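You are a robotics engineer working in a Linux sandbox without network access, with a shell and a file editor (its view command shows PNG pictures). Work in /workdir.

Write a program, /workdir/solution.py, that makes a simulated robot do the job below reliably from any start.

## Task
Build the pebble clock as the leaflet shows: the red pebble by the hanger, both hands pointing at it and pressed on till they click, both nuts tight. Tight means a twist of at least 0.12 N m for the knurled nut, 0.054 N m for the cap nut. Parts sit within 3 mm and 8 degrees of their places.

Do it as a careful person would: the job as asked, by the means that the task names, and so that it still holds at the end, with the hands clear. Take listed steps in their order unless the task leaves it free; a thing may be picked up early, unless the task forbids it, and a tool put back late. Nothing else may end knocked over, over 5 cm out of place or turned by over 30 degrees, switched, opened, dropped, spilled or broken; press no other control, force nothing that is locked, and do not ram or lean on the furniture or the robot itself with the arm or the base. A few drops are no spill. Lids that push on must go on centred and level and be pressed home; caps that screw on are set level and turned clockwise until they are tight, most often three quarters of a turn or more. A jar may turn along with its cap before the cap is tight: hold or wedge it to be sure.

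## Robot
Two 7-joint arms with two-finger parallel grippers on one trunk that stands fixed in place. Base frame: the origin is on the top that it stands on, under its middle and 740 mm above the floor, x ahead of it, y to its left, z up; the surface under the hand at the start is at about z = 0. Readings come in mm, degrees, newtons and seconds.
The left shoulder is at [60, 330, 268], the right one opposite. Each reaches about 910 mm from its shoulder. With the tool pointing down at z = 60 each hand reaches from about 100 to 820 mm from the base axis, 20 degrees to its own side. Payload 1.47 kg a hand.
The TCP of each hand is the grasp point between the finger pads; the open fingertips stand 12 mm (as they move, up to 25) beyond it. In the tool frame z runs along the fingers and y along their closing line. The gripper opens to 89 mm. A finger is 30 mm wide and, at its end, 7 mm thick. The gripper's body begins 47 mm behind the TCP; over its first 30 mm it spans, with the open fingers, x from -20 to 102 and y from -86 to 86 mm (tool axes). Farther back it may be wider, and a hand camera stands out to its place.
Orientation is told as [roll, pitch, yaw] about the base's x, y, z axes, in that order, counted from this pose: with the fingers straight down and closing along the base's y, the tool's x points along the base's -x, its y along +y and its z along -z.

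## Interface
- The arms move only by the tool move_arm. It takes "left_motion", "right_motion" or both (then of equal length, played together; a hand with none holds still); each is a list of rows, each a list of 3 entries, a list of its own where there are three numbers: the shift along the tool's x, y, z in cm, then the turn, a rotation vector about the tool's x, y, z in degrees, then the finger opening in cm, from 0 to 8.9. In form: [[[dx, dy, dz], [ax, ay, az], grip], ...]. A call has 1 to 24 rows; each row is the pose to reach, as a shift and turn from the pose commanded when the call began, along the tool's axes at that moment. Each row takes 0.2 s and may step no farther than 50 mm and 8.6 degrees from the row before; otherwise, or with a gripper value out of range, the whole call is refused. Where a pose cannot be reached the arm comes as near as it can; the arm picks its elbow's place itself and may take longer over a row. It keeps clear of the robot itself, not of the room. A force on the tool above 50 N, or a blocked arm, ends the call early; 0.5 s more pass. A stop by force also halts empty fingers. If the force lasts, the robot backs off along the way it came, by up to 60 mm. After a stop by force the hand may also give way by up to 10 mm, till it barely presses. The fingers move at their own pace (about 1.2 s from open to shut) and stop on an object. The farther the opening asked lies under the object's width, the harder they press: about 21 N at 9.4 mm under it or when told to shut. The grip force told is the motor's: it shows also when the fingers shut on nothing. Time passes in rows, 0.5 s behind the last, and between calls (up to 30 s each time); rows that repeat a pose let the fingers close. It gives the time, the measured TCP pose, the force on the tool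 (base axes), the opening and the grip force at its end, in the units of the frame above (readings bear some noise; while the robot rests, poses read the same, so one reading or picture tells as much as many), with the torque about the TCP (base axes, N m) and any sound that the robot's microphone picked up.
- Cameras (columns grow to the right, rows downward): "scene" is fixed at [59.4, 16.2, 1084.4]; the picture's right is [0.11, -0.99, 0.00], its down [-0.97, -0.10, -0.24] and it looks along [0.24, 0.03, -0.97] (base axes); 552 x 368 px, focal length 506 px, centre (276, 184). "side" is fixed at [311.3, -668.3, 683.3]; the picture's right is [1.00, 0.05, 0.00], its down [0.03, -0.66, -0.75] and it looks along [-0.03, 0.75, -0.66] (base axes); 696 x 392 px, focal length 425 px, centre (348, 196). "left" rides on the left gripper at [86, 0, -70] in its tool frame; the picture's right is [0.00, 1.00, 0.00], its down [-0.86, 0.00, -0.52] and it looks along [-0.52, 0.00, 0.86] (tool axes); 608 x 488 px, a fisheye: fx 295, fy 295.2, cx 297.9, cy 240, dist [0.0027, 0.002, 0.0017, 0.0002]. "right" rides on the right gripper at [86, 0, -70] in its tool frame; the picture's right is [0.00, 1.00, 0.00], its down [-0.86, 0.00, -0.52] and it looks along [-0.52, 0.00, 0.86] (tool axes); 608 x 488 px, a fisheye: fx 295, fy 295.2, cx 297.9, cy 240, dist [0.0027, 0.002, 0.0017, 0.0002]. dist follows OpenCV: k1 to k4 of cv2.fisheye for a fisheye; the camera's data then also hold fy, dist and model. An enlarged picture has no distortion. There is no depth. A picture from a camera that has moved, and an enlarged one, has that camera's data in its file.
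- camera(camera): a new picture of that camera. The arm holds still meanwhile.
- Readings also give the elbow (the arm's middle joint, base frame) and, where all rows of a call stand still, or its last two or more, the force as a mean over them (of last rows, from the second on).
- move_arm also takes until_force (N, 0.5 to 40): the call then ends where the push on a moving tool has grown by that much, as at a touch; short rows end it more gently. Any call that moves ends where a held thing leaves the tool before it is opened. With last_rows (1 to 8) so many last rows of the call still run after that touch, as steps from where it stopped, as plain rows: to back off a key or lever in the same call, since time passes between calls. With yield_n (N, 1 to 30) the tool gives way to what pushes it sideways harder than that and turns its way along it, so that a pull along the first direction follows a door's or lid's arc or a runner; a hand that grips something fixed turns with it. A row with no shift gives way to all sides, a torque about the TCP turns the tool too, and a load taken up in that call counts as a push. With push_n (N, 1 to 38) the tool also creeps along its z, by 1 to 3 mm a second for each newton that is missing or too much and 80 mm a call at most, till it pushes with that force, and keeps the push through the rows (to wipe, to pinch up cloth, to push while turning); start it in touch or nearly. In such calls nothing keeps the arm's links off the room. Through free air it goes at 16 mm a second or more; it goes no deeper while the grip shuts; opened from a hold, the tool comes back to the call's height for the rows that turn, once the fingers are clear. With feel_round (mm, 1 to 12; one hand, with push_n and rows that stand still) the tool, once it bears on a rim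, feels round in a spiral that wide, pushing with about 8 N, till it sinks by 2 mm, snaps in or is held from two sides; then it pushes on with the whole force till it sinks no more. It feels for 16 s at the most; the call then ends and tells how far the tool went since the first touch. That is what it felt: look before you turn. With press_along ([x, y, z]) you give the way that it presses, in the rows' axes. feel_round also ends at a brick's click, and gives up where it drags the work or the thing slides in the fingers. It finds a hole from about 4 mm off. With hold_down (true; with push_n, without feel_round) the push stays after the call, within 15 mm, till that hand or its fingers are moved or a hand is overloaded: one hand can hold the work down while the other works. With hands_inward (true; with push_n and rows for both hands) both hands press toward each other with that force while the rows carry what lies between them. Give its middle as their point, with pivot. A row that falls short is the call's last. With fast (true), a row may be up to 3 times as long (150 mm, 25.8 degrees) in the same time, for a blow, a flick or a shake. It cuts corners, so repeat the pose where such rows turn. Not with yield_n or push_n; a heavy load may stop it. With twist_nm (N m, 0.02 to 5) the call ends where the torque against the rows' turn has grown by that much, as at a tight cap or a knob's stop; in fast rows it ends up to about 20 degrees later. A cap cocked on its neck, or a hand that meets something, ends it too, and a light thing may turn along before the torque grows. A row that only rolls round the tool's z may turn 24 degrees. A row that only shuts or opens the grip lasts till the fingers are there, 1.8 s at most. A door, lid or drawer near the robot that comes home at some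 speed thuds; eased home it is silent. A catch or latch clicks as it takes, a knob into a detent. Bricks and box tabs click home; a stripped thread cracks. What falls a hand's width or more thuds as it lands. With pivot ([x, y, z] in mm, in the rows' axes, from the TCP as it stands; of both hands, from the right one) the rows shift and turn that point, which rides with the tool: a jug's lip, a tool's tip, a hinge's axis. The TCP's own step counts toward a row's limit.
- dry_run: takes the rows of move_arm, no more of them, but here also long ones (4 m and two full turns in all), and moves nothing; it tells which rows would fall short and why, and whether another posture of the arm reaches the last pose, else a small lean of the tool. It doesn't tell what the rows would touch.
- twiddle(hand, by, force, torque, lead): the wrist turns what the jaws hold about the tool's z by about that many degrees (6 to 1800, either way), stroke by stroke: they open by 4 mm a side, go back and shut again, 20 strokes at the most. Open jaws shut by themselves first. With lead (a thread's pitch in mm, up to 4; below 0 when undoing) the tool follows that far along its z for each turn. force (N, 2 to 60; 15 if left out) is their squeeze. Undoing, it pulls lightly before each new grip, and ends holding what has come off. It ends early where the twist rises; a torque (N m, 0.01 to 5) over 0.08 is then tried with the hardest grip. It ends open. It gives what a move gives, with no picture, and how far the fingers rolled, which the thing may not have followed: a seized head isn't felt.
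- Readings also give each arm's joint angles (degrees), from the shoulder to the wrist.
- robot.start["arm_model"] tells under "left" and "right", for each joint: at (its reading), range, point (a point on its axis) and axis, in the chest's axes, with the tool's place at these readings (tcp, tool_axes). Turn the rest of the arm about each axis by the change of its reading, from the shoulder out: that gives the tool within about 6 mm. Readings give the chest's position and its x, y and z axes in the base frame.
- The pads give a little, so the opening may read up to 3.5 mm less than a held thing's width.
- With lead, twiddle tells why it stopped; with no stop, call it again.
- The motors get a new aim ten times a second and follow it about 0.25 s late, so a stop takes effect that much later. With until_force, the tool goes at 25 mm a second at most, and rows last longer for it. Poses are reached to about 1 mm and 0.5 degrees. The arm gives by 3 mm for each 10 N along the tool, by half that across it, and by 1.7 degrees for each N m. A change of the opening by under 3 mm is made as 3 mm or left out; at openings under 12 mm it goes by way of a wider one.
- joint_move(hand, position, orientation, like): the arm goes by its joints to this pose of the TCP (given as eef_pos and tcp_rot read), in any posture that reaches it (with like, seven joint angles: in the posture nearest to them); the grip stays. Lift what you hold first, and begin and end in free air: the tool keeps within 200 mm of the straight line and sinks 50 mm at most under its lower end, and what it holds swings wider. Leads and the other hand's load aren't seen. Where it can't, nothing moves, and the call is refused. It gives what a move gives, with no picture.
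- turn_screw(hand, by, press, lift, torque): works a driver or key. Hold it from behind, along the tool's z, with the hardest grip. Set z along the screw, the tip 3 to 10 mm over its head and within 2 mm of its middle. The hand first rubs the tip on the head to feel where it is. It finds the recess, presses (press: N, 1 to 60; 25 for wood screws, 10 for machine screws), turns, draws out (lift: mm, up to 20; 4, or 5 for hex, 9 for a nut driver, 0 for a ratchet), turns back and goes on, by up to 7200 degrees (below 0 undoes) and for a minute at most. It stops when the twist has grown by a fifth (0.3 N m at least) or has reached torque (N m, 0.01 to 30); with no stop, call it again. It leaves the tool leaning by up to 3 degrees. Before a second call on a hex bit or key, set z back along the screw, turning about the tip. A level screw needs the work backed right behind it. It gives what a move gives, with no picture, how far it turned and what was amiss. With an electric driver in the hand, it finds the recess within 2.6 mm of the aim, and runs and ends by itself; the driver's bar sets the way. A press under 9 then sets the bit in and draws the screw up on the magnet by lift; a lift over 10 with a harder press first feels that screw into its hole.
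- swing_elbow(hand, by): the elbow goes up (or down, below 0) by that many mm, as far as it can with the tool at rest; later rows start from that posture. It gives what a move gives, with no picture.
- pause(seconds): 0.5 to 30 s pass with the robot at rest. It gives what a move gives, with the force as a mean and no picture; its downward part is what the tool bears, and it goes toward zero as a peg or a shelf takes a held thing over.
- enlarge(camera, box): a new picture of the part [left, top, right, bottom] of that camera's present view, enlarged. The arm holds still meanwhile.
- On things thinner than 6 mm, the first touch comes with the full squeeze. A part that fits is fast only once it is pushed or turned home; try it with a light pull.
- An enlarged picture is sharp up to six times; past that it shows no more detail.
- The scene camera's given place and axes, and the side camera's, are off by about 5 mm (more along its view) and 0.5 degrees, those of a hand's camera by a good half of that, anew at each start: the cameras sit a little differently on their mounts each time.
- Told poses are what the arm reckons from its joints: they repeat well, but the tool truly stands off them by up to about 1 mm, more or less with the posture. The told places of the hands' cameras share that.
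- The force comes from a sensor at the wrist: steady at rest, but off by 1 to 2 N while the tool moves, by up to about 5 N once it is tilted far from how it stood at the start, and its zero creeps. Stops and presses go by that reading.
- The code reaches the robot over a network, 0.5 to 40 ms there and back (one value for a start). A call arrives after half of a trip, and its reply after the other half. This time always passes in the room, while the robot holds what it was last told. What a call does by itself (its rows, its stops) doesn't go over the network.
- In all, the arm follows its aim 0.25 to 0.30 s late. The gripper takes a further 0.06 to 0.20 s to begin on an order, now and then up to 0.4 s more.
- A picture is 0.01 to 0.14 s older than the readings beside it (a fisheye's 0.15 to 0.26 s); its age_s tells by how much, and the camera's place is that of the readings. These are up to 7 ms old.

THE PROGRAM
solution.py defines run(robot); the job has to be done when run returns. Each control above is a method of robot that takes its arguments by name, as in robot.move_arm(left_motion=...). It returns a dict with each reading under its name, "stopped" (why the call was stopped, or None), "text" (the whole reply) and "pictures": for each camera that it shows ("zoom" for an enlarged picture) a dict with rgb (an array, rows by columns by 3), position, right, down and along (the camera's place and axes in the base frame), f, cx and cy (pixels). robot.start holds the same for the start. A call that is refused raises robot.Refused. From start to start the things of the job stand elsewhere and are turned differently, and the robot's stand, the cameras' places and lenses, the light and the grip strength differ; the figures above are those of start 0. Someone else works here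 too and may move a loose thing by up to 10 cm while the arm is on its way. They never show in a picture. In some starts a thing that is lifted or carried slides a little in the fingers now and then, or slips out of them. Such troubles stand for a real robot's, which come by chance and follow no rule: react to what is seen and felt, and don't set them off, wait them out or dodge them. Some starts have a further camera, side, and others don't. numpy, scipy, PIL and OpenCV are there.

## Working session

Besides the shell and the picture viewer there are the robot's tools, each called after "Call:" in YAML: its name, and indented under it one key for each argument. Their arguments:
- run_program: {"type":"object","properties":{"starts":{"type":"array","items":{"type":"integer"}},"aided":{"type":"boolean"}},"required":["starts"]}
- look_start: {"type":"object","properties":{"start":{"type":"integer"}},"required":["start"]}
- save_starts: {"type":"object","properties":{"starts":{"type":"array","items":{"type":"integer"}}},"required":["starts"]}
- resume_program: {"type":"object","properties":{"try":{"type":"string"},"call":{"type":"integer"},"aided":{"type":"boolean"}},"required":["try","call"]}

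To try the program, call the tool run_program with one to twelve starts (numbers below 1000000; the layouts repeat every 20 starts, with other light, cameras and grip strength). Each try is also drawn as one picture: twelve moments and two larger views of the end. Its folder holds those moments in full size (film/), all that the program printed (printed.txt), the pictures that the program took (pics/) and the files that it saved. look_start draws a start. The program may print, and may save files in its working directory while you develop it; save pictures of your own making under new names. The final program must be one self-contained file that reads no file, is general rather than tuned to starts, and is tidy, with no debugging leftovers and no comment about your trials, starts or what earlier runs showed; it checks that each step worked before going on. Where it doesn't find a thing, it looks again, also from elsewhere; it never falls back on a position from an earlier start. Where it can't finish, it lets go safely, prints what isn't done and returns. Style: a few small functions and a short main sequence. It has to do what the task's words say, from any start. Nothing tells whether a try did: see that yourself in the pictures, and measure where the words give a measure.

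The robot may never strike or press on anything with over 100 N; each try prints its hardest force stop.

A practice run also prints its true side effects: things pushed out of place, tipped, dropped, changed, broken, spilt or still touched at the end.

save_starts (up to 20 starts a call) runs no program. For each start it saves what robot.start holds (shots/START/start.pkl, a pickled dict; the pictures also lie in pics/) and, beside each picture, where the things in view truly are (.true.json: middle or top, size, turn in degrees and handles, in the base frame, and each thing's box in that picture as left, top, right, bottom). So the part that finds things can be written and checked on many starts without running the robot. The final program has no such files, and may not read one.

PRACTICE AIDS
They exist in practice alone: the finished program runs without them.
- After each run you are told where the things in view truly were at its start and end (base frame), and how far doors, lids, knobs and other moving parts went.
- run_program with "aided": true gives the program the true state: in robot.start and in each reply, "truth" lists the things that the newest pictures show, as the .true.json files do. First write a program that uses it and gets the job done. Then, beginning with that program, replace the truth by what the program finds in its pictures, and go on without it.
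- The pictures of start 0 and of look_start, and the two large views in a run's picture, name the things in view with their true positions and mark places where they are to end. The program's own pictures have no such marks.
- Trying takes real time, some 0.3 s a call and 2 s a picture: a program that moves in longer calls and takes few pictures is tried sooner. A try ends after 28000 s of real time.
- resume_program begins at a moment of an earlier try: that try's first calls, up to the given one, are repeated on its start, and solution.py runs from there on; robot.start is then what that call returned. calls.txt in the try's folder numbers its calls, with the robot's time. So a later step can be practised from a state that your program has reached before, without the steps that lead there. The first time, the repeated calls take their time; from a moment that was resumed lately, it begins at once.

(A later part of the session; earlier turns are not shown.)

```bash
cd /workdir && ls && cat mk.sh && wc -l src/* && cat src/g_job.py
```

```text
base.py
cal.py
col.py
dev.py
e1.py
e10.py
e11.py
e12.py
e13.py
e14.py
e15.py
e16.py
e17.py
e18.py
e19.py
e2.py
e20.py
e21.py
e22.py
e23.py
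e24.py
e25.py
e26.py
e27.py
e28.py
e29.py
e3.py
e4.py
e5.py
e6.py
e7.py
e8.py
e9.py
ed.py
exp1.py
exp2.py
fn.sh
gs.py
lg.sh
lib.py
m1.py
m2.py
mk.sh
mont.py
off.py
p1.py
p2.py
pics
radii.pkl
runs
shape.py
shape2.py
shape_black.pkl
shape_grey.pkl
shape_red.pkl
shots
solution.py
src
src_036
src_039
src_042
src_044
src_045
st.py
start0
t1.py
t10.py
t11.py
t12.py
t13.py
t14.py
t15.py
t16.py
t17.py
t18.py
t19.py
t2.py
t20.py
t21.py
t22.py
t3.py
t30.py
t31.py
t32.py
t33.py
t34.py
t35.py
t36.py
t37.py
t38.py
t39.py
t4.py
t40.py
t41.py
t42.py
t43.py
t44.py
t45.py
t46.py
t47.py
t5.py
t6.py
t7.py
t8.py
t9.py
tr.py
v
v1.py
x1.py
x2.py
#!/bin/bash
# mk.sh -> clean solution.py;  mk.sh dev [opts] [RUNPREFIX NNNN] -> with harness (and a saved state)
cd /workdir
cat src/[a-g]_*.py > solution.py
if [ "$1" = dev ]; then printf '\nVERBOSE=False; ONLY=None; SKIP_GREY=False; DUMP=False; STATE=None\n%s\n' "$2" >> solution.py
  if [ -n "$3" ]; then printf 'N0=%d; STATE="%s"\n' $((10#$4)) "$(cat runs/$3*/$(printf %04d $((10#$4))).state)" >> solution.py; fi
  cat dev.py >> solution.py; fi
python3 -c "import runpy; runpy.run_path('solution.py')" && wc -l solution.py
   98 src/a_base.py
  132 src/b_kit.py
  240 src/c_see.py
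  244 src/d_table.py
  252 src/e_arm.py
  189 src/f_plan.py
  474 src/g_job.py
 1629 total


# ---------------------------------------------------------------- looking round

STATIONS = ((170, 125), (430, 125), (430, 375), (250, 400))    # mirrored for the right arm

# The tool's turn and lean, and the dial's middle in the tool frame.
CALIBRATION = ((125, 0, 60, -70, 190), (105, 25, -60, 70, 110), (65, -20, 50, 80, 120), (30, 0, -65, -80, 100),
               (0, 20, 60, 0, 200), (-30, -20, -60, 60, 180), (-65, 25, 40, -80, 110), (-105, 0, 65, 80, 110),
               (-125, -15, -60, -60, 170))


class Scout:
    """Moves the hand cameras about and keeps the table's model up to date."""

    def __init__(self, robot):
        readings = dict(robot.start)
        self.arms = left, right = [Arm(robot, readings, name) for name in ('left', 'right')]
        left.other, right.other = right, left
        self.table, self.calibrated = Table(), False
        self.doubt, self.random = 0, np.random.default_rng(0)

    def noise(self):
        """A random cost, so that what has failed is tried in another way."""
        return self.doubt * self.random.random()

    def offering(self, arm):
        """The solids of the other hand, if that holds a pebble out to this one."""
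        return arm.other.solids() if arm.other.holds() and arm.other.plan.grasp.piece == PEG else []

    def space(self, arm):
        return Space(self.table.heights(more=self.offering(arm)))

    def park(self, arm):
        if not arm.parked:
            arm.travel(np.array([260, 560 * arm.side, 300.]), tool(-135 + 45 * arm.side), self.space(arm))
            arm.parked = True

    def go(self, arm, p, R, load=()):
        if not self.offering(arm):
            self.park(arm.other)
        arm.travel(p, R, self.space(arm), load)

    def overlook(self, arm, spot):
        """A wide view straight down on a spot."""
        space, hand = self.space(arm), gripper_points(OPEN, OPEN)
        poses = [(spot + 420 * UP - R @ CAMERA, R) for R in (tool(yaw, 15) for yaw in YAWS)]
        options = [(abs(dist(p[:2], arm.shoulder[:2]) - 420) / 15 + space.crowding(p, R, hand), (p, R)) for p, R in poses]
        pose = cheapest(options, lambda p, R: [(arm.strain(p, R, haste=.04), (p, R))])[1]
        if pose is None:
            return []
        arm.opening = OPEN
        self.go(arm, *pose)
        return [arm.look(spot, 205)]

    def survey(self, shift):
        """Finds the dial, the obstacles and all parts that are not known yet or have moved."""
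        table = self.table
        views = [view for arm in self.arms for x, y in STATIONS
                 for view in self.overlook(arm, np.array([x, y * arm.side, 0]) + shift)]
        dial = find_dial(views)
        if not self.calibrated:
            for arm in self.arms:
                whiten(arm, dial, views)
        table.dial = turn_to_hanger(refine_dial(dial, views) or dial, views)
        table.map(views)
        if not self.calibrated:
            for arm in self.arms[::-1]:
                self.calibrate(arm)
            table.map([view.correct(view.arm.mount, view.arm.bias) for view in views])
            self.calibrated = True
        table.forget_missing(views)
        self.gather(table.strays(views))

    def calibrate(self, arm):
        """Finds how the camera sits on its mount from unlike views of the dial's twelve holes."""
        dial, space, views = self.table.dial, self.space(arm), []
        middle = dial.at(UP * FACE)
        for turn, lean, *offset in CALIBRATION:
            for share in (1, .8, .6, .3, 0):
                R = tool(arm.neutral(middle) + turn * share, lean * share)
                p = middle - R @ np.multiply(offset, [share, share, 1])
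                if space.crowding(p - 20 * UP, R, gripper_points(OPEN, OPEN)) + arm.strain(p, R) < 8:
                    self.go(arm, p, R)
                    views.append(arm.look(middle, 95))
                    break
        spots = [dark_spots(view) for view in views]

        def errors(x):
            holes = Dial(*x[6:]).holes()
            found = [view.correct(x[:6], 0).on(uv, holes[0, 2]) for view, uv in zip(views, spots)]
            return np.array([holes - seen[dist(holes[:, None], seen).argmin(1)] for seen in found])[..., :2]

        fit = least_squares(lambda x: np.r_[errors(x).ravel(), x[:3] * .02], np.r_[np.zeros(6), dial.p[:2], dial.yaw, 0],
                            loss='soft_l1', f_scale=.5)
        if np.median(abs(errors(fit.x))) > .9:
            raise Trouble(f'the {arm.name} camera could not be calibrated')
        arm.mount, arm.bias = fit.x[:6], -UP * fit.x[9]
        self.table.dial = Dial(*fit.x[6:9])

    def gather(self, strays):
        """Takes a close look at each of the strays, nearest first."""
        table, todo = self.table, []
        for colour, p in strays:
            if all(other != colour or dist(p[:2], q[:2]) > 19 for other, q in todo):
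                todo.append((colour, p))
        here = self.arms[0].pose()[0]
        while todo:
            colour, p = todo.pop(int(np.argmin([dist(here, q) for _, q in todo])))
            alike = [part for part in table.parts() if COLOURS[part.kind] == colour]
            if table.lacking(colour) and all(dist((p - part.p) * [1, 1, .5], 0) > 12 for part in alike):
                self.locate(colour, p)
                here = p

    def locate(self, colour, near):
        """Recognises the part near a point from three or more sides and adds it to the loose ones."""
        arm = min(self.arms, key=lambda arm: dist(near, arm.shoulder) + 60 * arm.parked)
        table, space, views, sides = self.table, self.space(arm), [], []
        arm.opening = OPEN
        while len(views) < 5 and (pose := viewpoint(arm, space, near, views, self.noise)):
            self.go(arm, *pose)
            views.append(table.screen(arm.look(near, 50), near, colour))
            sides.append(outline(views[-1], colour, near, 14))
            good = sum(len(side) > 10 for side in sides)
            if len(views) - good > 1 + good:
                break
            if good >= 3:
                middle = thickest(views, colour, near)
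                fits = [recognise(kind, views, sides, middle) for kind in SHAPES if COLOURS[kind] == colour]
                part, score, _ = max(fits, key=lambda fit: fit[1] * fit[2])
                enough = (.5 if part.kind.endswith('nut') else .62) - min(self.doubt, 10) / 250
                if score > enough and part.kind in table.lacking(colour) and part.p[2] > -3:
                    table.loose.append(part)
                    return part
        return None

    def find_again(self, expected):
        """Locates a part that has just been let go."""
        part = self.locate(COLOURS[expected.kind], expected.p)
        if part is None:
            raise Trouble(f'the {expected.kind} is not where it was let go')
        if part.kind == 'knurled nut' and part.R[:, 2] @ expected.R[:, 2] < 0:
            part.R = part.R @ DOWN
        return part

    def inspect(self, arm, part, axes, give, enough=.5, if_hidden=None):
        """The part as one view from here shows it, or None if it is not about where it should be."""
        view = arm.look(part.points().mean(0), 45 if 'hand' in part.kind else 26)
        view.hidden |= view.cover(self.offering(arm)[:5])
        seen, score = follow(part, self.table.screen(view, part.p, COLOURS[part.kind]), stiffness(axes, give))
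        if score > enough:
            return seen
        return if_hidden if view.hidden[view.cover(part.pieces())].mean() > .5 else None

    def sight_dial(self, arm):
        """Brings the dial's pose up to date with one wide view from where the hand is."""
        views = [arm.look(self.table.dial.at(UP * FACE), 160)]
        dial = refine_dial(self.table.dial, views, 16)
        if dial is None:
            raise Trouble('the dial has moved')
        self.table.dial = refine_dial(dial, views, 3) or dial


def whiten(arm, dial, views):
    """Takes the dial's face as that camera's white."""
    face = dial.at(np.vstack([circle(radius, FACE) for radius in (30, 45, 85)]))
    pixels = np.vstack([lookup(view.rgb, view.px(face))[view.shows(face)] for view in views if view.arm is arm])
    if len(pixels) < 8:
        raise Trouble(f'the {arm.name} camera did not see the dial')
    arm.white = np.median(pixels, 0)


def dark_spots(view):
    grey = view.rgb.mean(2)
    spots = grey < .72 * cv2.morphologyEx(grey, cv2.MORPH_CLOSE, disc(41))
    _, _, stats, middles = cv2.connectedComponentsWithStats(spots.astype(np.uint8))
    middles = middles[(stats[:, 4] > 50) & (stats[:, 4] < 900)]
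    if len(middles) < 6:
        raise Trouble("the dial's holes are not in view")
    return middles


# ---------------------------------------------------------------- building

class Builder(Scout):
    def advance(self):
        """Brings one part of the current step onto its seat, or nearer to it."""
        table = self.table
        seats = table.open_seats()
        parts = [part for part in table.loose if any(part.kind == seat[0] for seat in seats)]
        if not parts:
            raise Trouble(f'the {seats[0][0]} was not found')
        for part, seat in itertools.product(parts, seats):
            if table.sits_on(part, seat) and abs(table.misaim(part)) < 3.5:
                return self.drive_home(part, seat)
        part = max(parts, key=lambda part: (round(part.tilt() / 20), -MARKS.count(part.kind)))
        seats = [seat for seat in seats if seat[0] == part.kind]
        plan = plan_part(self.arms, table, part, seats, self.noise)
        if plan is None:
            return self.nudge(part)
        self.grasp(plan)
        if plan.seat and table.sits_on(part, plan.seat):
            return self.fasten(plan)
        self.lift(plan)
        if plan.grasp.piece == PEG:
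            plan = self.hand_over(plan, seats)
        if plan.seat is None:
            return self.find_again(self.lay_down(plan, plan.place, plan.R))
        self.insert(plan)
        return self.fasten(plan)

    def grasp(self, plan):
        arm, part, R = plan.arm, plan.part, plan.grasp.R
        arm.plan, arm.opening, arm.clicks = plan, plan.grasp.opening, 0
        self.go(arm, arm.above(plan.pick, R), R)
        self.table.take(part)
        seen = self.inspect(arm, part, np.eye(3), (4, 4, .3, 1, 1, 6), if_hidden=part)
        if seen is None or dist(seen.p, part.p) > 3.5:
            if not self.offering(arm):
                raise Trouble(f'the {part.kind} is no longer where it was')
            seen = part
        p = plan.pick + (seen.p - part.p) * [1, 1, 0]
        arm.align(arm.above(p, R), R)
        arm.approach(p, R, f'the fingers met something beside the {part.kind}')
        plan.held = seen.within(*arm.pose())
        plan.held.p[1] -= np.mean([f(plan.held.pieces()[plan.grasp.piece][:, 1]) for f in (min, max)])
        arm.grip(max(plan.grasp.width - 10, 0))
        if not arm.holds() or abs(arm.gap() - plan.grasp.width) > 3.5:
            raise Trouble(f'the {part.kind} is not in the fingers')

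    def lift(self, plan):
        (p, R), arm = plan.arm.pose(), plan.arm
        p = p + way_out(self.table.dial, plan.part) + UP
        if arm.move((p, R), (arm.above(p, R, plan.held.pieces()), R), until_force=6):
            raise Trouble(f'the {plan.part.kind} is caught')

    def hand_over(self, offer, seats):
        """Holds a pebble out by its peg and takes it from above with the other hand."""
        giver, taker = offer.arm, offer.arm.other
        self.go(giver, offer.place, offer.R, offer.held.pieces())
        p, R = giver.pose()
        plan = plan_part([taker], self.table, offer.held.moved(p, R), seats, self.noise, giver.solids())
        if plan is None:
            raise Trouble(f'the {taker.name} hand cannot take the {offer.part.kind} over')
        self.grasp(plan)
        giver.grip(offer.grasp.opening)
        giver.reach((p - 60 * R[:, 2], R))
        self.park(taker)
        return plan

    def carry(self, plan, p, R):
        load = plan.held.pieces()
        self.go(plan.arm, plan.arm.above(p, R, load), R, load)
        if not plan.arm.holds():
            raise Trouble(f'the {plan.part.kind} slipped out of the fingers')

    def lay_down(self, plan, p, R):
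        """Lets the part go with the tool in this pose, and tells how it should lie."""
        self.carry(plan, p, R)
        plan.arm.move((p, R), until_force=3)
        self.release(plan.arm, plan.grasp.opening)
        return plan.held.moved(p, R)

    def release(self, arm, opening):
        arm.grip(opening)
        p, R = arm.pose()
        arm.move((arm.above(p, R), R), rest=2)

    def seating(self, plan):
        """Looks at the dial and the held part, and gives the tool's pose with that part on its seat."""
        arm, kind = plan.arm, plan.part.kind
        self.sight_dial(arm)
        p, R = arm.pose()
        part = plan.held.moved(p, R)
        twist, enough = (.3, .7) if 'hand' in kind else (5, .5)     # the pads hold a hub by its flats
        part = self.inspect(arm, part, R, (1.5, .3, .15, .5, 3, twist), enough) or part
        plan.held = part.within(p, R)
        turn = np.eye(3) if kind.endswith('nut') else upright(part.R) @ part.R.T
        turn = spin(self.table.misaim(part.moved(0, turn))) @ turn
        return self.table.dial.seat(*plan.seat) + turn @ (p - part.p), turn @ R

    def gauge(self, arm, kind, p, R):
        """Touches the shaft's tip with the part's rim; this settles the depth that a picture leaves open."""
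        aside = p + UP * FITS[kind].entry + .68 * SHAPES[kind][0][:, 0].max() * R[:, 1]
        arm.align(aside + 4 * UP, R)
        if not arm.touch(aside - 4 * UP, R, 2):
            raise Trouble(f'the {kind} does not meet the shaft')
        sight, higher = R @ (CAMERA - [0, 0, 45]), arm.pose()[0][2] - aside[2]
        arm.move((aside + (higher + 3) * UP, R))
        return sight / sight[2] * higher

    def insert(self, plan):
        """Lowers the part into its hole or onto the shaft, feeling round where it bears on a rim."""
        arm, kind, fit = plan.arm, plan.part.kind, FITS[plan.part.kind]
        self.carry(plan, plan.place, plan.R)
        p, R = self.seating(plan)
        plan.place = p = p if 'pebble' in kind else p + self.gauge(arm, kind, p, R)
        arm.approach(p + UP * (fit.entry + 3), R, f'something lies on the seat of the {kind}')
        arm.align(p + UP * (fit.entry + 3), R)
        for search in ({}, {'feel_round': 2.5}, {'feel_round': 4}, {'feel_round': 5}, None):
            now, R = arm.pose()
            arm.touch(np.r_[now[:2], min(now[2], p[2] + plan.short)], R)
            if dist(arm.pose()[0][:2], p[:2]) > 7:
                break
            if arm.pose()[0][2] < p[2] + fit.home:
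                return
            if search is not None:
                arm.push(8 if search else 4, **search)
        raise Trouble(f'the {kind} does not go on')

    def fasten(self, plan):
        """Screws or presses the held part home and lets go of it."""
        arm, kind = plan.arm, plan.part.kind
        if kind.endswith('nut'):
            arm.push(4)
            return self.tighten(arm, plan.seat, plan.place[2])
        R = upright(plan.held.moved(*arm.pose()).R) if 'pebble' in kind else self.table.dial.R
        if 'pebble' in kind or not arm.clicks and self.aim(plan):
            self.press(arm, (10,) if 'pebble' in kind else (12, 16, 20))
        self.release(arm, plan.grasp.opening)
        return self.check(arm, plan.seat, R, firm='pebble' in kind)

    def aim(self, plan):
        """Turns a hand that is still loose on the shaft to the hanger, letting go for each look at it.

        Tells whether it is well aimed and back in the fingers."""
        arm, dial, shut = plan.arm, self.table.dial, plan.arm.opening
        part, aimed = plan.held.moved(*arm.pose()), Part(plan.part.kind, dial.seat(*plan.seat) + UP, dial.R)
        for _ in range(3):
            (p, R), error = arm.pose(), self.table.misaim(part)
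            turns = [spin(a) for a in np.linspace(0, error, int(abs(error) / 7) + 2)[1:]]
            if arm.move(*[(part.p + turn @ (p - part.p), turn @ R) for turn in turns], rest=2, twist_nm=.25):
                raise Trouble(f'the {part.kind} does not turn to the hanger')
            p, R = arm.pose()
            self.release(arm, plan.grasp.opening)
            part = self.inspect(arm, aimed, np.eye(3), (.7, .7, 3, 2, 2, 15))
            if part is None or not self.table.sits_on(part, plan.seat):
                break
            arm.approach(p, R, f'the fingers met something beside the {part.kind}')
            arm.grip(shut)
            if abs(self.table.misaim(part)) < 2.5:
                return True
        return False

    def press(self, arm, forces):
        """Presses down with each of the forces in turn, till something clicks."""
        for force in forces:
            if not arm.clicks:
                arm.push(force)
        arm.push(1)

    def tighten(self, arm, seat, seated):
        """Turns a nut till it is tight and lets go; seated is the TCP's height with the nut home."""
        kind, (p, R) = seat[0], arm.pose()
        fit, opening = FITS[kind], 2 * SHAPES[kind][0][:, 0].max() + 10
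        for _ in range(10):
            reply = arm.call('twiddle', hand=arm.name, by=540, force=18, torque=fit.torque, lead=fit.pitch)
            arm.opening = opening
            if 'rose to the torque' in (reply['stopped'] or ''):
                self.release(arm, opening)
                return self.check(arm, seat, np.eye(3), firm=True)
            arm.align(np.r_[p[:2], seated + fit.pitch], tool(heading(arm.pose()[1][:, 1]) - 90))
        self.release(arm, opening)
        if kind == 'knurled nut':       # its thread takes from one side only
            return self.find_again(Part(kind, self.table.dial.seat(*seat), DOWN))
        raise Trouble(f'the {kind} does not get tight')

    def check(self, arm, seat, R, firm):
        """Looks at a part that should be on its seat, turned like this, and notes if it is home."""
        table, kind = self.table, seat[0]
        self.sight_dial(arm)
        expected = Part(kind, table.dial.seat(*seat), R)
        part = self.inspect(arm, expected, np.eye(3), (.7, .7, 3, 2, 2, 15))
        clicked = 'hand' in kind and arm.clicks
        if not (clicked or part and table.is_home(part, seat)):
            part = self.find_again(expected)
        table.take(part)
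        if clicked or firm and table.is_home(part, seat):
            table.fit(part or expected, seat)
        else:
            table.loose.append(part)

    def hover(self, p, opening, leans=(0,)):
        """Brings the handier arm over a place for its fingertips, and gives the tool's pose for that place."""
        space, hand, options = Space(self.table.heights()), gripper_points(opening, opening), []
        for arm, yaw, lean in itertools.product(self.arms, YAWS, leans):
            R = tool(yaw, lean)
            tcp = p - R @ [-14 * np.sign(lean), 0, TIP]
            options.append((space.crowding(tcp, R, hand) + abs(lean) + 4 * arm.parked + self.noise(), (arm, tcp, R)))
        choice = cheapest(options, lambda arm, tcp, R: [(arm.strain(tcp, R), (arm, tcp, R))])[1]
        if choice is None:
            raise Trouble('a part is out of reach')
        arm, tcp, R = choice
        arm.opening, arm.clicks = opening, 0
        self.go(arm, arm.above(tcp, R), R)
        return choice

    def drive_home(self, part, seat):
        """Presses or screws home a part that sits on its seat already."""
        kind, fit, nut = part.kind, FITS[part.kind], part.kind.endswith('nut')
        _, radius, top = SHAPES[kind][0].max(0)
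        opening, tcp = (2 * round(radius + 5), TIP - fit.reach) if nut else (9.5, TIP + top)
        self.table.take(part)
        arm, _, R = self.hover(np.r_[part.p[:2], SHAFT + 2], opening)
        self.sight_dial(arm)
        home = self.table.dial.seat(*seat) + UP * tcp
        arm.align(np.r_[home[:2], part.p[2] + tcp + 4], R)
        if nut:
            arm.touch(np.r_[home[:2], max(part.p[2] + tcp, home[2] + fit.pitch)], R)
            return self.tighten(arm, seat, home[2])
        arm.touch(home - 2 * UP, R)
        if arm.pose()[0][2] > home[2] + fit.home:
            raise Trouble(f'the fingers met something over the {kind}')
        self.press(arm, (12,) if 'pebble' in kind else (14, 20, 27, 34))
        self.release(arm, opening)
        return self.check(arm, seat, part.R, firm=True)

    def nudge(self, part):
        """Rolls a part that the fingers cannot get round towards more room, under a fingertip."""
        self.table.take(part)
        room = cv2.distanceTransform(np.uint8(self.table.heights() < part.p[2]), cv2.DIST_L2, 5)
        shift = max(circle(15, 0), key=lambda shift: lookup(room, cells(part.p + shift)) + self.noise())
        arm, p, R = self.hover(np.r_[part.p[:2], part.pieces()[0][:, 2].max() + 6], 0, (0, -20, 20, -35))
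        arm.reach((p, R))
        arm.touch(p - 9 * UP, R, 1.5)
        arm.move((arm.pose()[0] + 1.5 * shift, R), step=3, push_n=2, press_along=(-UP @ R).tolist())
        self.release(arm, 0)
        self.find_again(part.moved(shift, np.eye(3)))

    def set_down(self, arm):
        """Lowers a held part till it bears on something, lets go and lifts the hand clear."""
        p, R = arm.pose()
        if arm.holds() and not self.offering(arm):
            arm.touch(p * [1, 1, 0], R)
        if p[2] < FLOOR + TIP or arm.holds() or self.offering(arm):
            self.release(arm, arm.gap() + 8 * arm.holds())

    def let_go(self):
        """Frees both hands; a part that can be lifted goes to a free spot."""
        for arm in sorted(self.arms, key=lambda arm: -arm.pose()[0][2]):
            (p, R), plan = arm.pose(), arm.plan
            if arm.holds() and not self.offering(arm) and not arm.move((arm.above(p, R, plan.held.pieces()), R), until_force=4):
                self.lay_down(plan, *plan_rest(self.table, plan, self.noise))
            else:
                self.set_down(arm)

    def finish(self):
        steps = [functools.partial(step, arm) for step in (self.set_down, self.park) for arm in self.arms]
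        for step in (self.let_go, *steps):
            try:
                step()
            except (*SETBACKS, self.arms[0].robot.Refused) as trouble:
                print('While clearing the hands:', trouble)
        undone = self.table.faults()
        print('Not done: ' + ', '.join(undone) if undone else 'The clock is built.')


def run(robot):
    builder, moves = Builder(robot), 0
    for attempt in range(24):
        try:
            builder.let_go()
            builder.survey(spin(100 * attempt)[:, 0] * 45 * (attempt > 0))
            if not builder.table.open_seats() or moves >= 70:
                break
            while builder.table.open_seats() and moves < 70:
                builder.advance()
                moves, builder.doubt = moves + 1, builder.doubt / 2
        except (*SETBACKS, robot.Refused) as trouble:
            print('Looking again:', trouble)
            builder.doubt += 5
            if builder.doubt > 40:
                break
    builder.finish()
```

```bash
cd /workdir && cp -r src src_046 && ./mk.sh dev && cat dev.py && cat fn.sh
```

```text
1755 solution.py


# ======================= development harness
import re, zlib, base64, time, traceback, contextlib, pickle
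_T0=time.time(); _S=dict(truth={},n=0,clock=0)
def _f(x,k=1): return np.round(np.asarray(x,float),k).tolist()
def _log(*a): print('%4d %5d'%(time.time()-_T0,_S['clock']),*a,flush=True)
def _part(q): return None if q is None else '%s %s t%.0f h%.0f'%(q.kind[:6],_f(q.p),q.tilt(),heading(q.R[:,0] if q.tilt()<5 or 'hand' in q.kind else q.R[:,2]))
def _true(q):
    T=_S.get('now') or []
    if q is None or not T: return ''
    c=q.p+q.R@({'hour hand':[15.4,0,0],'minute hand':[23.4,0,0]}.get(q.kind,[0,0,0]) if 'pebble' not in q.kind else [0,0,(SHAPES[q.kind][0][:,2].max()-19)/2])
    t=min(T,key=lambda t:dist(t['centre'],c))
    return '| true d%s t%s y%s'%(_f(c-t['centre']),t['tilt'],t['yaw']) if dist(t['centre'],c)<25 else '| true none'
def _wrap(owner,name,after=None,before=None):
    old=owner[name] if isinstance(owner,dict) else getattr(owner,name)
    def new(*a,**k):
        t=time.time()
        if before: before(*a,**k)
        r=old(*a,**k); _S['dt']=time.time()-t
        if after: after(r,*a,**k)
        return r
    if isinstance(owner,dict): owner[name]=new
    else: setattr(owner,name,new)
def _held(r,arm):
    p,R=arm.pose(); k=_S.get('kind','')
    T=[t for t in r.get('truth') or [] if k and 'pebble' not in k and k.split()[0] in t['name']]
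    return '[z%s t%s y%s]'%(T[0]['centre'][2],T[0]['tilt'],T[0]['yaw']) if T else ''
def _call(r,arm,control,**k):
    _S['n']+=1; _S['clock']=r.get('clock',_S['clock'])
    if r.get('truth'): _S['now']=r['truth']
    if control=='enlarge': return
    if control=='pause': return
    if control=='joint_move' and abs(arm.read('joint angles')-k['like']).max()<25 and not r['stopped'] and not VERBOSE and 'leant' not in r['text']: return
    if abs(arm.read('joint angles')[2])>80 or control=='joint_move': _log('   q #%d'%_S['n'],control,arm.name[0],_f(arm.read('joint angles'),0),_f(arm.pose()[0],0))
    o={a:(round(b,2) if isinstance(b,float) else b) for a,b in k.items() if 'motion' not in a and a not in('press_along','hand','position','orientation','force','torque','lead')}
    ex=[re.sub(r'stops so far.*|stopped in row (\d+) \(\w+ hand\):',lambda m:'STOP'+m[1] if m[1] else '',l.replace('the force on the tool changed by as much as was asked','touch').split('; the comm')[0].replace('tool went since the first touch',''))[:70] for l in r['text'].split('\n') if not l.startswith(('left_','right_','chest','clock','left joints','right joints'))]
    rows=k.get(arm.name+'_motion',[])
    if o or ex or VERBOSE or (rows and rows[-1][2]!=_S.get('g') and len(rows)==1):
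        _log('   #%d'%_S['n'],arm.name[0],len(rows),o,_f(arm.pose()[0]),_f(arm.read('tcp_rot'),0),'F',_f(arm.read('ft_force')),'g%.1f/%.0f'%(arm.gap(),arm.read('grip_force')),_held(r,arm),*ex)
    if rows: _S['g']=rows[-1][2]
def _look(v,arm,point,radius): _S.setdefault('views',[]).append(v); _S['views']=_S['views'][-8:]; v.n=_S['n']; v.pose,v.gap=arm.pose(),arm.gap()
def _outline(r,view,colour,near,reach): view.mask,view.hid,view.planes=view.colour(colour),view.hidden,r
def _save(tag,views,parts):
    ims=[]
    for v in views:
        im=v.rgb[:,:,::-1].astype(np.uint8).copy()
        if hasattr(v,'hid'):
            im[v.hid]=im[v.hid]*.75+(40,0,0); cv2.drawContours(im,contours(v.mask&~v.hid),-1,(0,255,0),1)
        for q,c in zip(parts,((0,0,255),(255,255,0))):
            if q is not None:
                cv2.drawContours(im,contours(v.cover(q.pieces())),-1,c,1)
        ims.append(cv2.resize(im,(608,608)))
    if ims: cv2.imwrite('%04d_%s.jpg'%(_S['n'],tag.replace(' ','_')),np.hstack(ims),[1,85])
def _dump(tag,views,**more):
    D=[dict(rgb=cv2.imencode('.png',v.rgb.round().astype(np.uint8))[1],f=v.f,c=v.centre,p=v.p,A=v.A,pose=v.pose,gap=v.gap,white=v.arm.white,hid=getattr(v,'hid',None)) for v in views]
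    pickle.dump((D,more),open('%04d_%s.pk'%(_S['n'],tag.replace(' ','_')),'wb'))
def _tab(t): return dict(dial=(*t.dial.p[:2],t.dial.yaw,t.dial.p[2]),blocks=t.blocks,posts=t.posts,parts=[(q.kind,q.p,q.R) for q in t.parts()])
def _pre_locate(s,colour,near): _S['views']=[]; _S['scores']=[]; _S['kinds']=s.table.lacking(colour)
def _locate(r,s,colour,near):
    _log('locate',colour,_f(near,0),len(_S['views']),_S['views'] and _S['views'][0].arm.name[0],_S['scores'][-3:],'->',_part(r),_true(r),'%.0fs'%_S['dt']); _save('loc',_S['views'],[r])
    if DUMP or r is None or len(_S['views'])>3 or (r.tilt()>1): _dump('loc',_S['views'],colour=colour,near=near,truth=_S.get('now'),table=_tab(s.table),kinds=_S['kinds'])
def _inspect(r,s,arm,part,axes,give,*a,**k):
    v=_S['views'][-1]; q,sc=_S.pop('follow',(None,0))
    _log(' inspect #%d'%_S['n'],_part(part),'n',len(v.planes),'sc %.2f'%sc,'fill %.2f'%_S.pop('fill',-1),'OK' if r else 'NO',q and ('d',_f((q.p-part.p)@axes),_f(rotvec(q.R@part.R.T)@axes,0)),_true(q or part)); _save('ins',[v],[q,part])
    if r is None or DUMP: _dump('ins',[v],part=(part.kind,part.p,part.R),axes=axes,give=give,truth=_S.get('now'),table=_tab(s.table))
def _hold(h,piece):
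    b=h.pieces()[piece]; return min(min(15-abs(c[0]),TIP-c[2]) for c in [b[abs(b[:,1]-s)<.4].mean(0) for s in (b[:,1].min(),b[:,1].max())])
def _plan(p,arms,table,part,seats,noise,others=()):
    if p is None: return _log('PLAN none',_part(part),_S.pop('costs',0))
    h=part.within(p.pick,p.grasp.R); _S['kind']=part.kind
    _log('PLAN',_part(part),p.arm.name[0],'yaw %.0f lean %.0f roll %.0f'%(heading(p.grasp.R[:,1])-90,p.grasp.lean,np.degrees(np.arcsin(p.grasp.R[2,1]))),'off %.1f depth %.1f w %.1f'%(h.p[0],TIP-h.p[2],p.grasp.width),'hold %.1f'%_hold(h,p.grasp.piece),'->',p.seat and _f(p.seat[1:],0),_f(p.place,0),'yaw %.0f tip %.0f'%(heading(p.R[:,1])-90,angle(p.R[:,2],-UP)),'t%.0f short %.1f'%(h.moved(p.place,p.R).tilt(),p.short),'cost',_S.pop('costs',0),'%.1fs'%_S['dt'])
def _dial(r,s,arm=None):
    d=s.table.dial; T=[t for t in _S.get('now') or [] if 'dial' in t['name']]
    _log(' dial',_f(d.p),'%.1f'%d.yaw,T and ('true',_f(np.array(T[0]['centre'])-14.5*spin(T[0]['yaw']+90)[:,0])[:2],T[0]['yaw']+90))
_G=globals()
_wrap(Arm,'route',lambda r,arm,p,R,*a:(r is None or dist(r[0],r[1]).max()>1) and _log('   route',arm.name[0],_f(arm.pose()[0],0),_f(p,0),r and _f(r[1],0)))
_wrap(Arm,'swing',None,lambda arm,p,R,joints,splits=3:splits<3 and _log('   half',splits,arm.name[0],_f(arm.read('joint angles'),0),_f(joints,0),_f(p,0)))
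_ls=least_squares
def least_squares(f,x,**k):
    r=_ls(f,x,**k)
    if len(x)==10: _log(' resid %.2f %.2f'%(np.median(abs(r.fun)),np.percentile(abs(r.fun),90)))
    return r
_wrap(Arm,'call',_call); _wrap(Arm,'look',_look); _wrap(_G,'outline',_outline); _wrap(Scout,'locate',_locate,_pre_locate); _wrap(Scout,'inspect',_inspect)
_wrap(_G,'recognise',lambda r,kind,*a:_S['scores'].append((kind[:3],round(float(r[1]),2),round(float(r[2]),2))))
_wrap(_G,'follow',lambda r,*a:_S.update(follow=r)); _wrap(_G,'filled',lambda r,*a:_S.update(fill=r)); _wrap(_G,'plan_part',_plan)
_wrap(_G,'plan_move',lambda r,*a:_S.setdefault('costs',[]).append(round(float(r[0]),1)))
_wrap(Scout,'sight_dial',_dial,lambda s,arm:None); _wrap(Scout,'calibrate',lambda r,s,arm:(_log('cal',arm.name,_f(arm.mount,2),_f(arm.bias[2],2)),_dial(r,s)))
_wrap(Table,'strays',lambda r,t,views:(_log('strays',len(r),'loose',len(t.loose),'fitted',len(t.fitted)),_save('survey',views,[]),DUMP and _dump('survey',views,table=_tab(t),walls=cv2.imencode('.png',(t.wall_heights/2).astype(np.uint8))[1])))
_wrap(Table,'fit',lambda r,t,part,seat:_log('FITTED',_part(part),len(t.fitted)))
_wrap(_G,'refine_dial',lambda r,d,views,*a,**k:r is None and (_save('nodial',views,[]),_dump('nodial',views,dial=(*d.p[:2],d.yaw,d.p[2]))))
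def _state(b):
    t=b.table; P=lambda q:(q.kind,q.p,q.R)
    d=dict(arms=[(a.mount,a.bias,a.white,a.opening,a.parked) for a in b.arms],dial=(*t.dial.p[:2],t.dial.yaw,t.dial.p[2]),blocks=t.blocks,posts=t.posts,
           walls=cv2.imencode('.png',np.ceil(t.wall_heights/2).astype(np.uint8))[1].tobytes(),loose=[P(q) for q in t.loose],fitted={k:P(q) for k,q in t.fitted.items()})
    open('%04d.state'%_S['n'],'wb').write(base64.b64encode(zlib.compress(pickle.dumps(d)))); _log('state',_S['n'])
_wrap(Builder,'advance',None,_state)
def _restore(b,shift):
    d=pickle.loads(zlib.decompress(base64.b64decode(STATE))); t=b.table; Scout.survey=_survey; b.calibrated=True
    for a,x in zip(b.arms,d['arms']): a.mount,a.bias,a.white,a.opening,a.parked=x
    t.dial,t.blocks,t.posts=Dial(*d['dial']),d['blocks'],d['posts']; t.wall_heights=cv2.imdecode(np.frombuffer(d['walls'],np.uint8),0).astype(np.float32)*2
    t.loose=[Part(*q) for q in d['loose']]; t.fitted={k:Part(*q) for k,q in d['fitted'].items()}
_survey=Scout.survey
if STATE: Scout.survey=_restore; _S['n']=N0
false=False; MODEL={"left": {"at": [55.75, -46.75, -31.26, 127.56, -22.36, 94.25, -148.51], "range": [[-175.0, 175.0], [-116.0, 118.0], [-175.0, 175.0], [-3.0, 181.0], [-175.0, 175.0], [-95.0, 178.0], [-175.0, 175.0]], "point": [[60.0, 330.0, 0.0], [60.0, 330.0, 0.0], [-60.1, 506.4, 200.8], [-20.3, 496.3, 233.5], [281.9, 346.4, 331.0], [281.9, 346.4, 331.0], [347.0, 306.8, 234.1]], "axis": [[0.0, 0.0, -1.0], [0.8266, 0.5628, 0.0], [0.4099, -0.602, -0.6852], [0.5065, 0.775, -0.378], [-0.8512, 0.5193, -0.0758], [0.5207, 0.8537, 0.0015], [-0.0023, -0.0004, 1.0]], "slides": [false, false, false, false, false, false, false], "tcp": [347.4, 306.9, 84.3], "tool_axes": [[-1.0, -0.0019, -0.0023], [-0.0019, 1.0, 0.0004], [0.0023, 0.0004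, -1.0]]}, "right": {"at": [9.88, 23.09, 29.1, 82.55, -11.18, 77.3, -140.46], "range": [[-175.0, 175.0], [-116.0, 118.0], [-175.0, 175.0], [-3.0, 181.0], [-175.0, 175.0], [-95.0, 178.0], [-175.0, 175.0]], "point": [[60.0, -330.0, 0.0], [60.0, -330.0, 0.0], [173.2, -310.3, 269.6], [210.4, -277.9, 251.6], [490.7, -66.4, 250.2], [490.7, -66.4, 250.2], [549.2, -18.0, 153.2]], "axis": [[0.0, 0.0, 1.0], [-0.1716, 0.9852, 0.0], [0.3863, 0.0673, 0.9199], [-0.5907, 0.784, 0.1907], [0.7525, 0.6206, -0.2204], [-0.6359, 0.7717, 0.0017], [-0.0015, 0.0009, -1.0]], "slides": [false, false, false, false, false, false, false], "tcp": [549.0, -17.8, 3.4], "tool_axes": [[-1.0, 0.0008, 0.0015], [0.0008, 1.0, 0.0009], [-0.0015, 0.0009, -1.0]]}}
_wrap(Builder,'gauge',lambda r,*a:_log(' gauge',_f(r)))
_run=run
def run(robot):
    if 'left' not in robot.start['pictures']:
        for c in ('left','right'): robot.start['pictures'][c]=robot.camera(camera=c)['pictures'][c]
        _S['n']+=2
        robot.start.setdefault('arm_model',MODEL)
    if ONLY:
        keep=[[s for s in step if ONLY(s)] for step in STEPS]
        Table.open_seats=lambda t:next(filter(None,([s for s in st if s not in t.fitted] for st in keep)),[])
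    if SKIP_GREY:
        g=Scout.gather; Scout.gather=lambda s,strays:g(s,[x for x in strays if x[1][1]<190])
    with open('log.txt','w') as f, contextlib.redirect_stdout(f):
        try: _run(robot)
        except Exception: traceback.print_exc(file=f)
        _log('end')
    L=open('log.txt').read().split('\n')
    print('\n'.join(['%s x%d'%(l[:110].replace('Looking again: ',''),L.count(l)) for l in dict.fromkeys(L) if l.startswith(('Looking','Not done','The clock','Traceback','While'))]+L[-2:]))
f () 
{ 
    grep -m${5:-1} -B$3 -A$4 "$2" runs/${RUN:-042}_start$1/log.txt | grep -v "^--\|state" | sed -E "s/^ *[0-9]+ +[0-9]+ +//; s/'until_force'/uf/; s/'push_n'/pn/; s/'feel_round'/fr/; s/, / /g; s/-0\.0/0/g; s/\.0([] ,)])/\1/g" | cut -c1-${W:-200};
    echo
}
```

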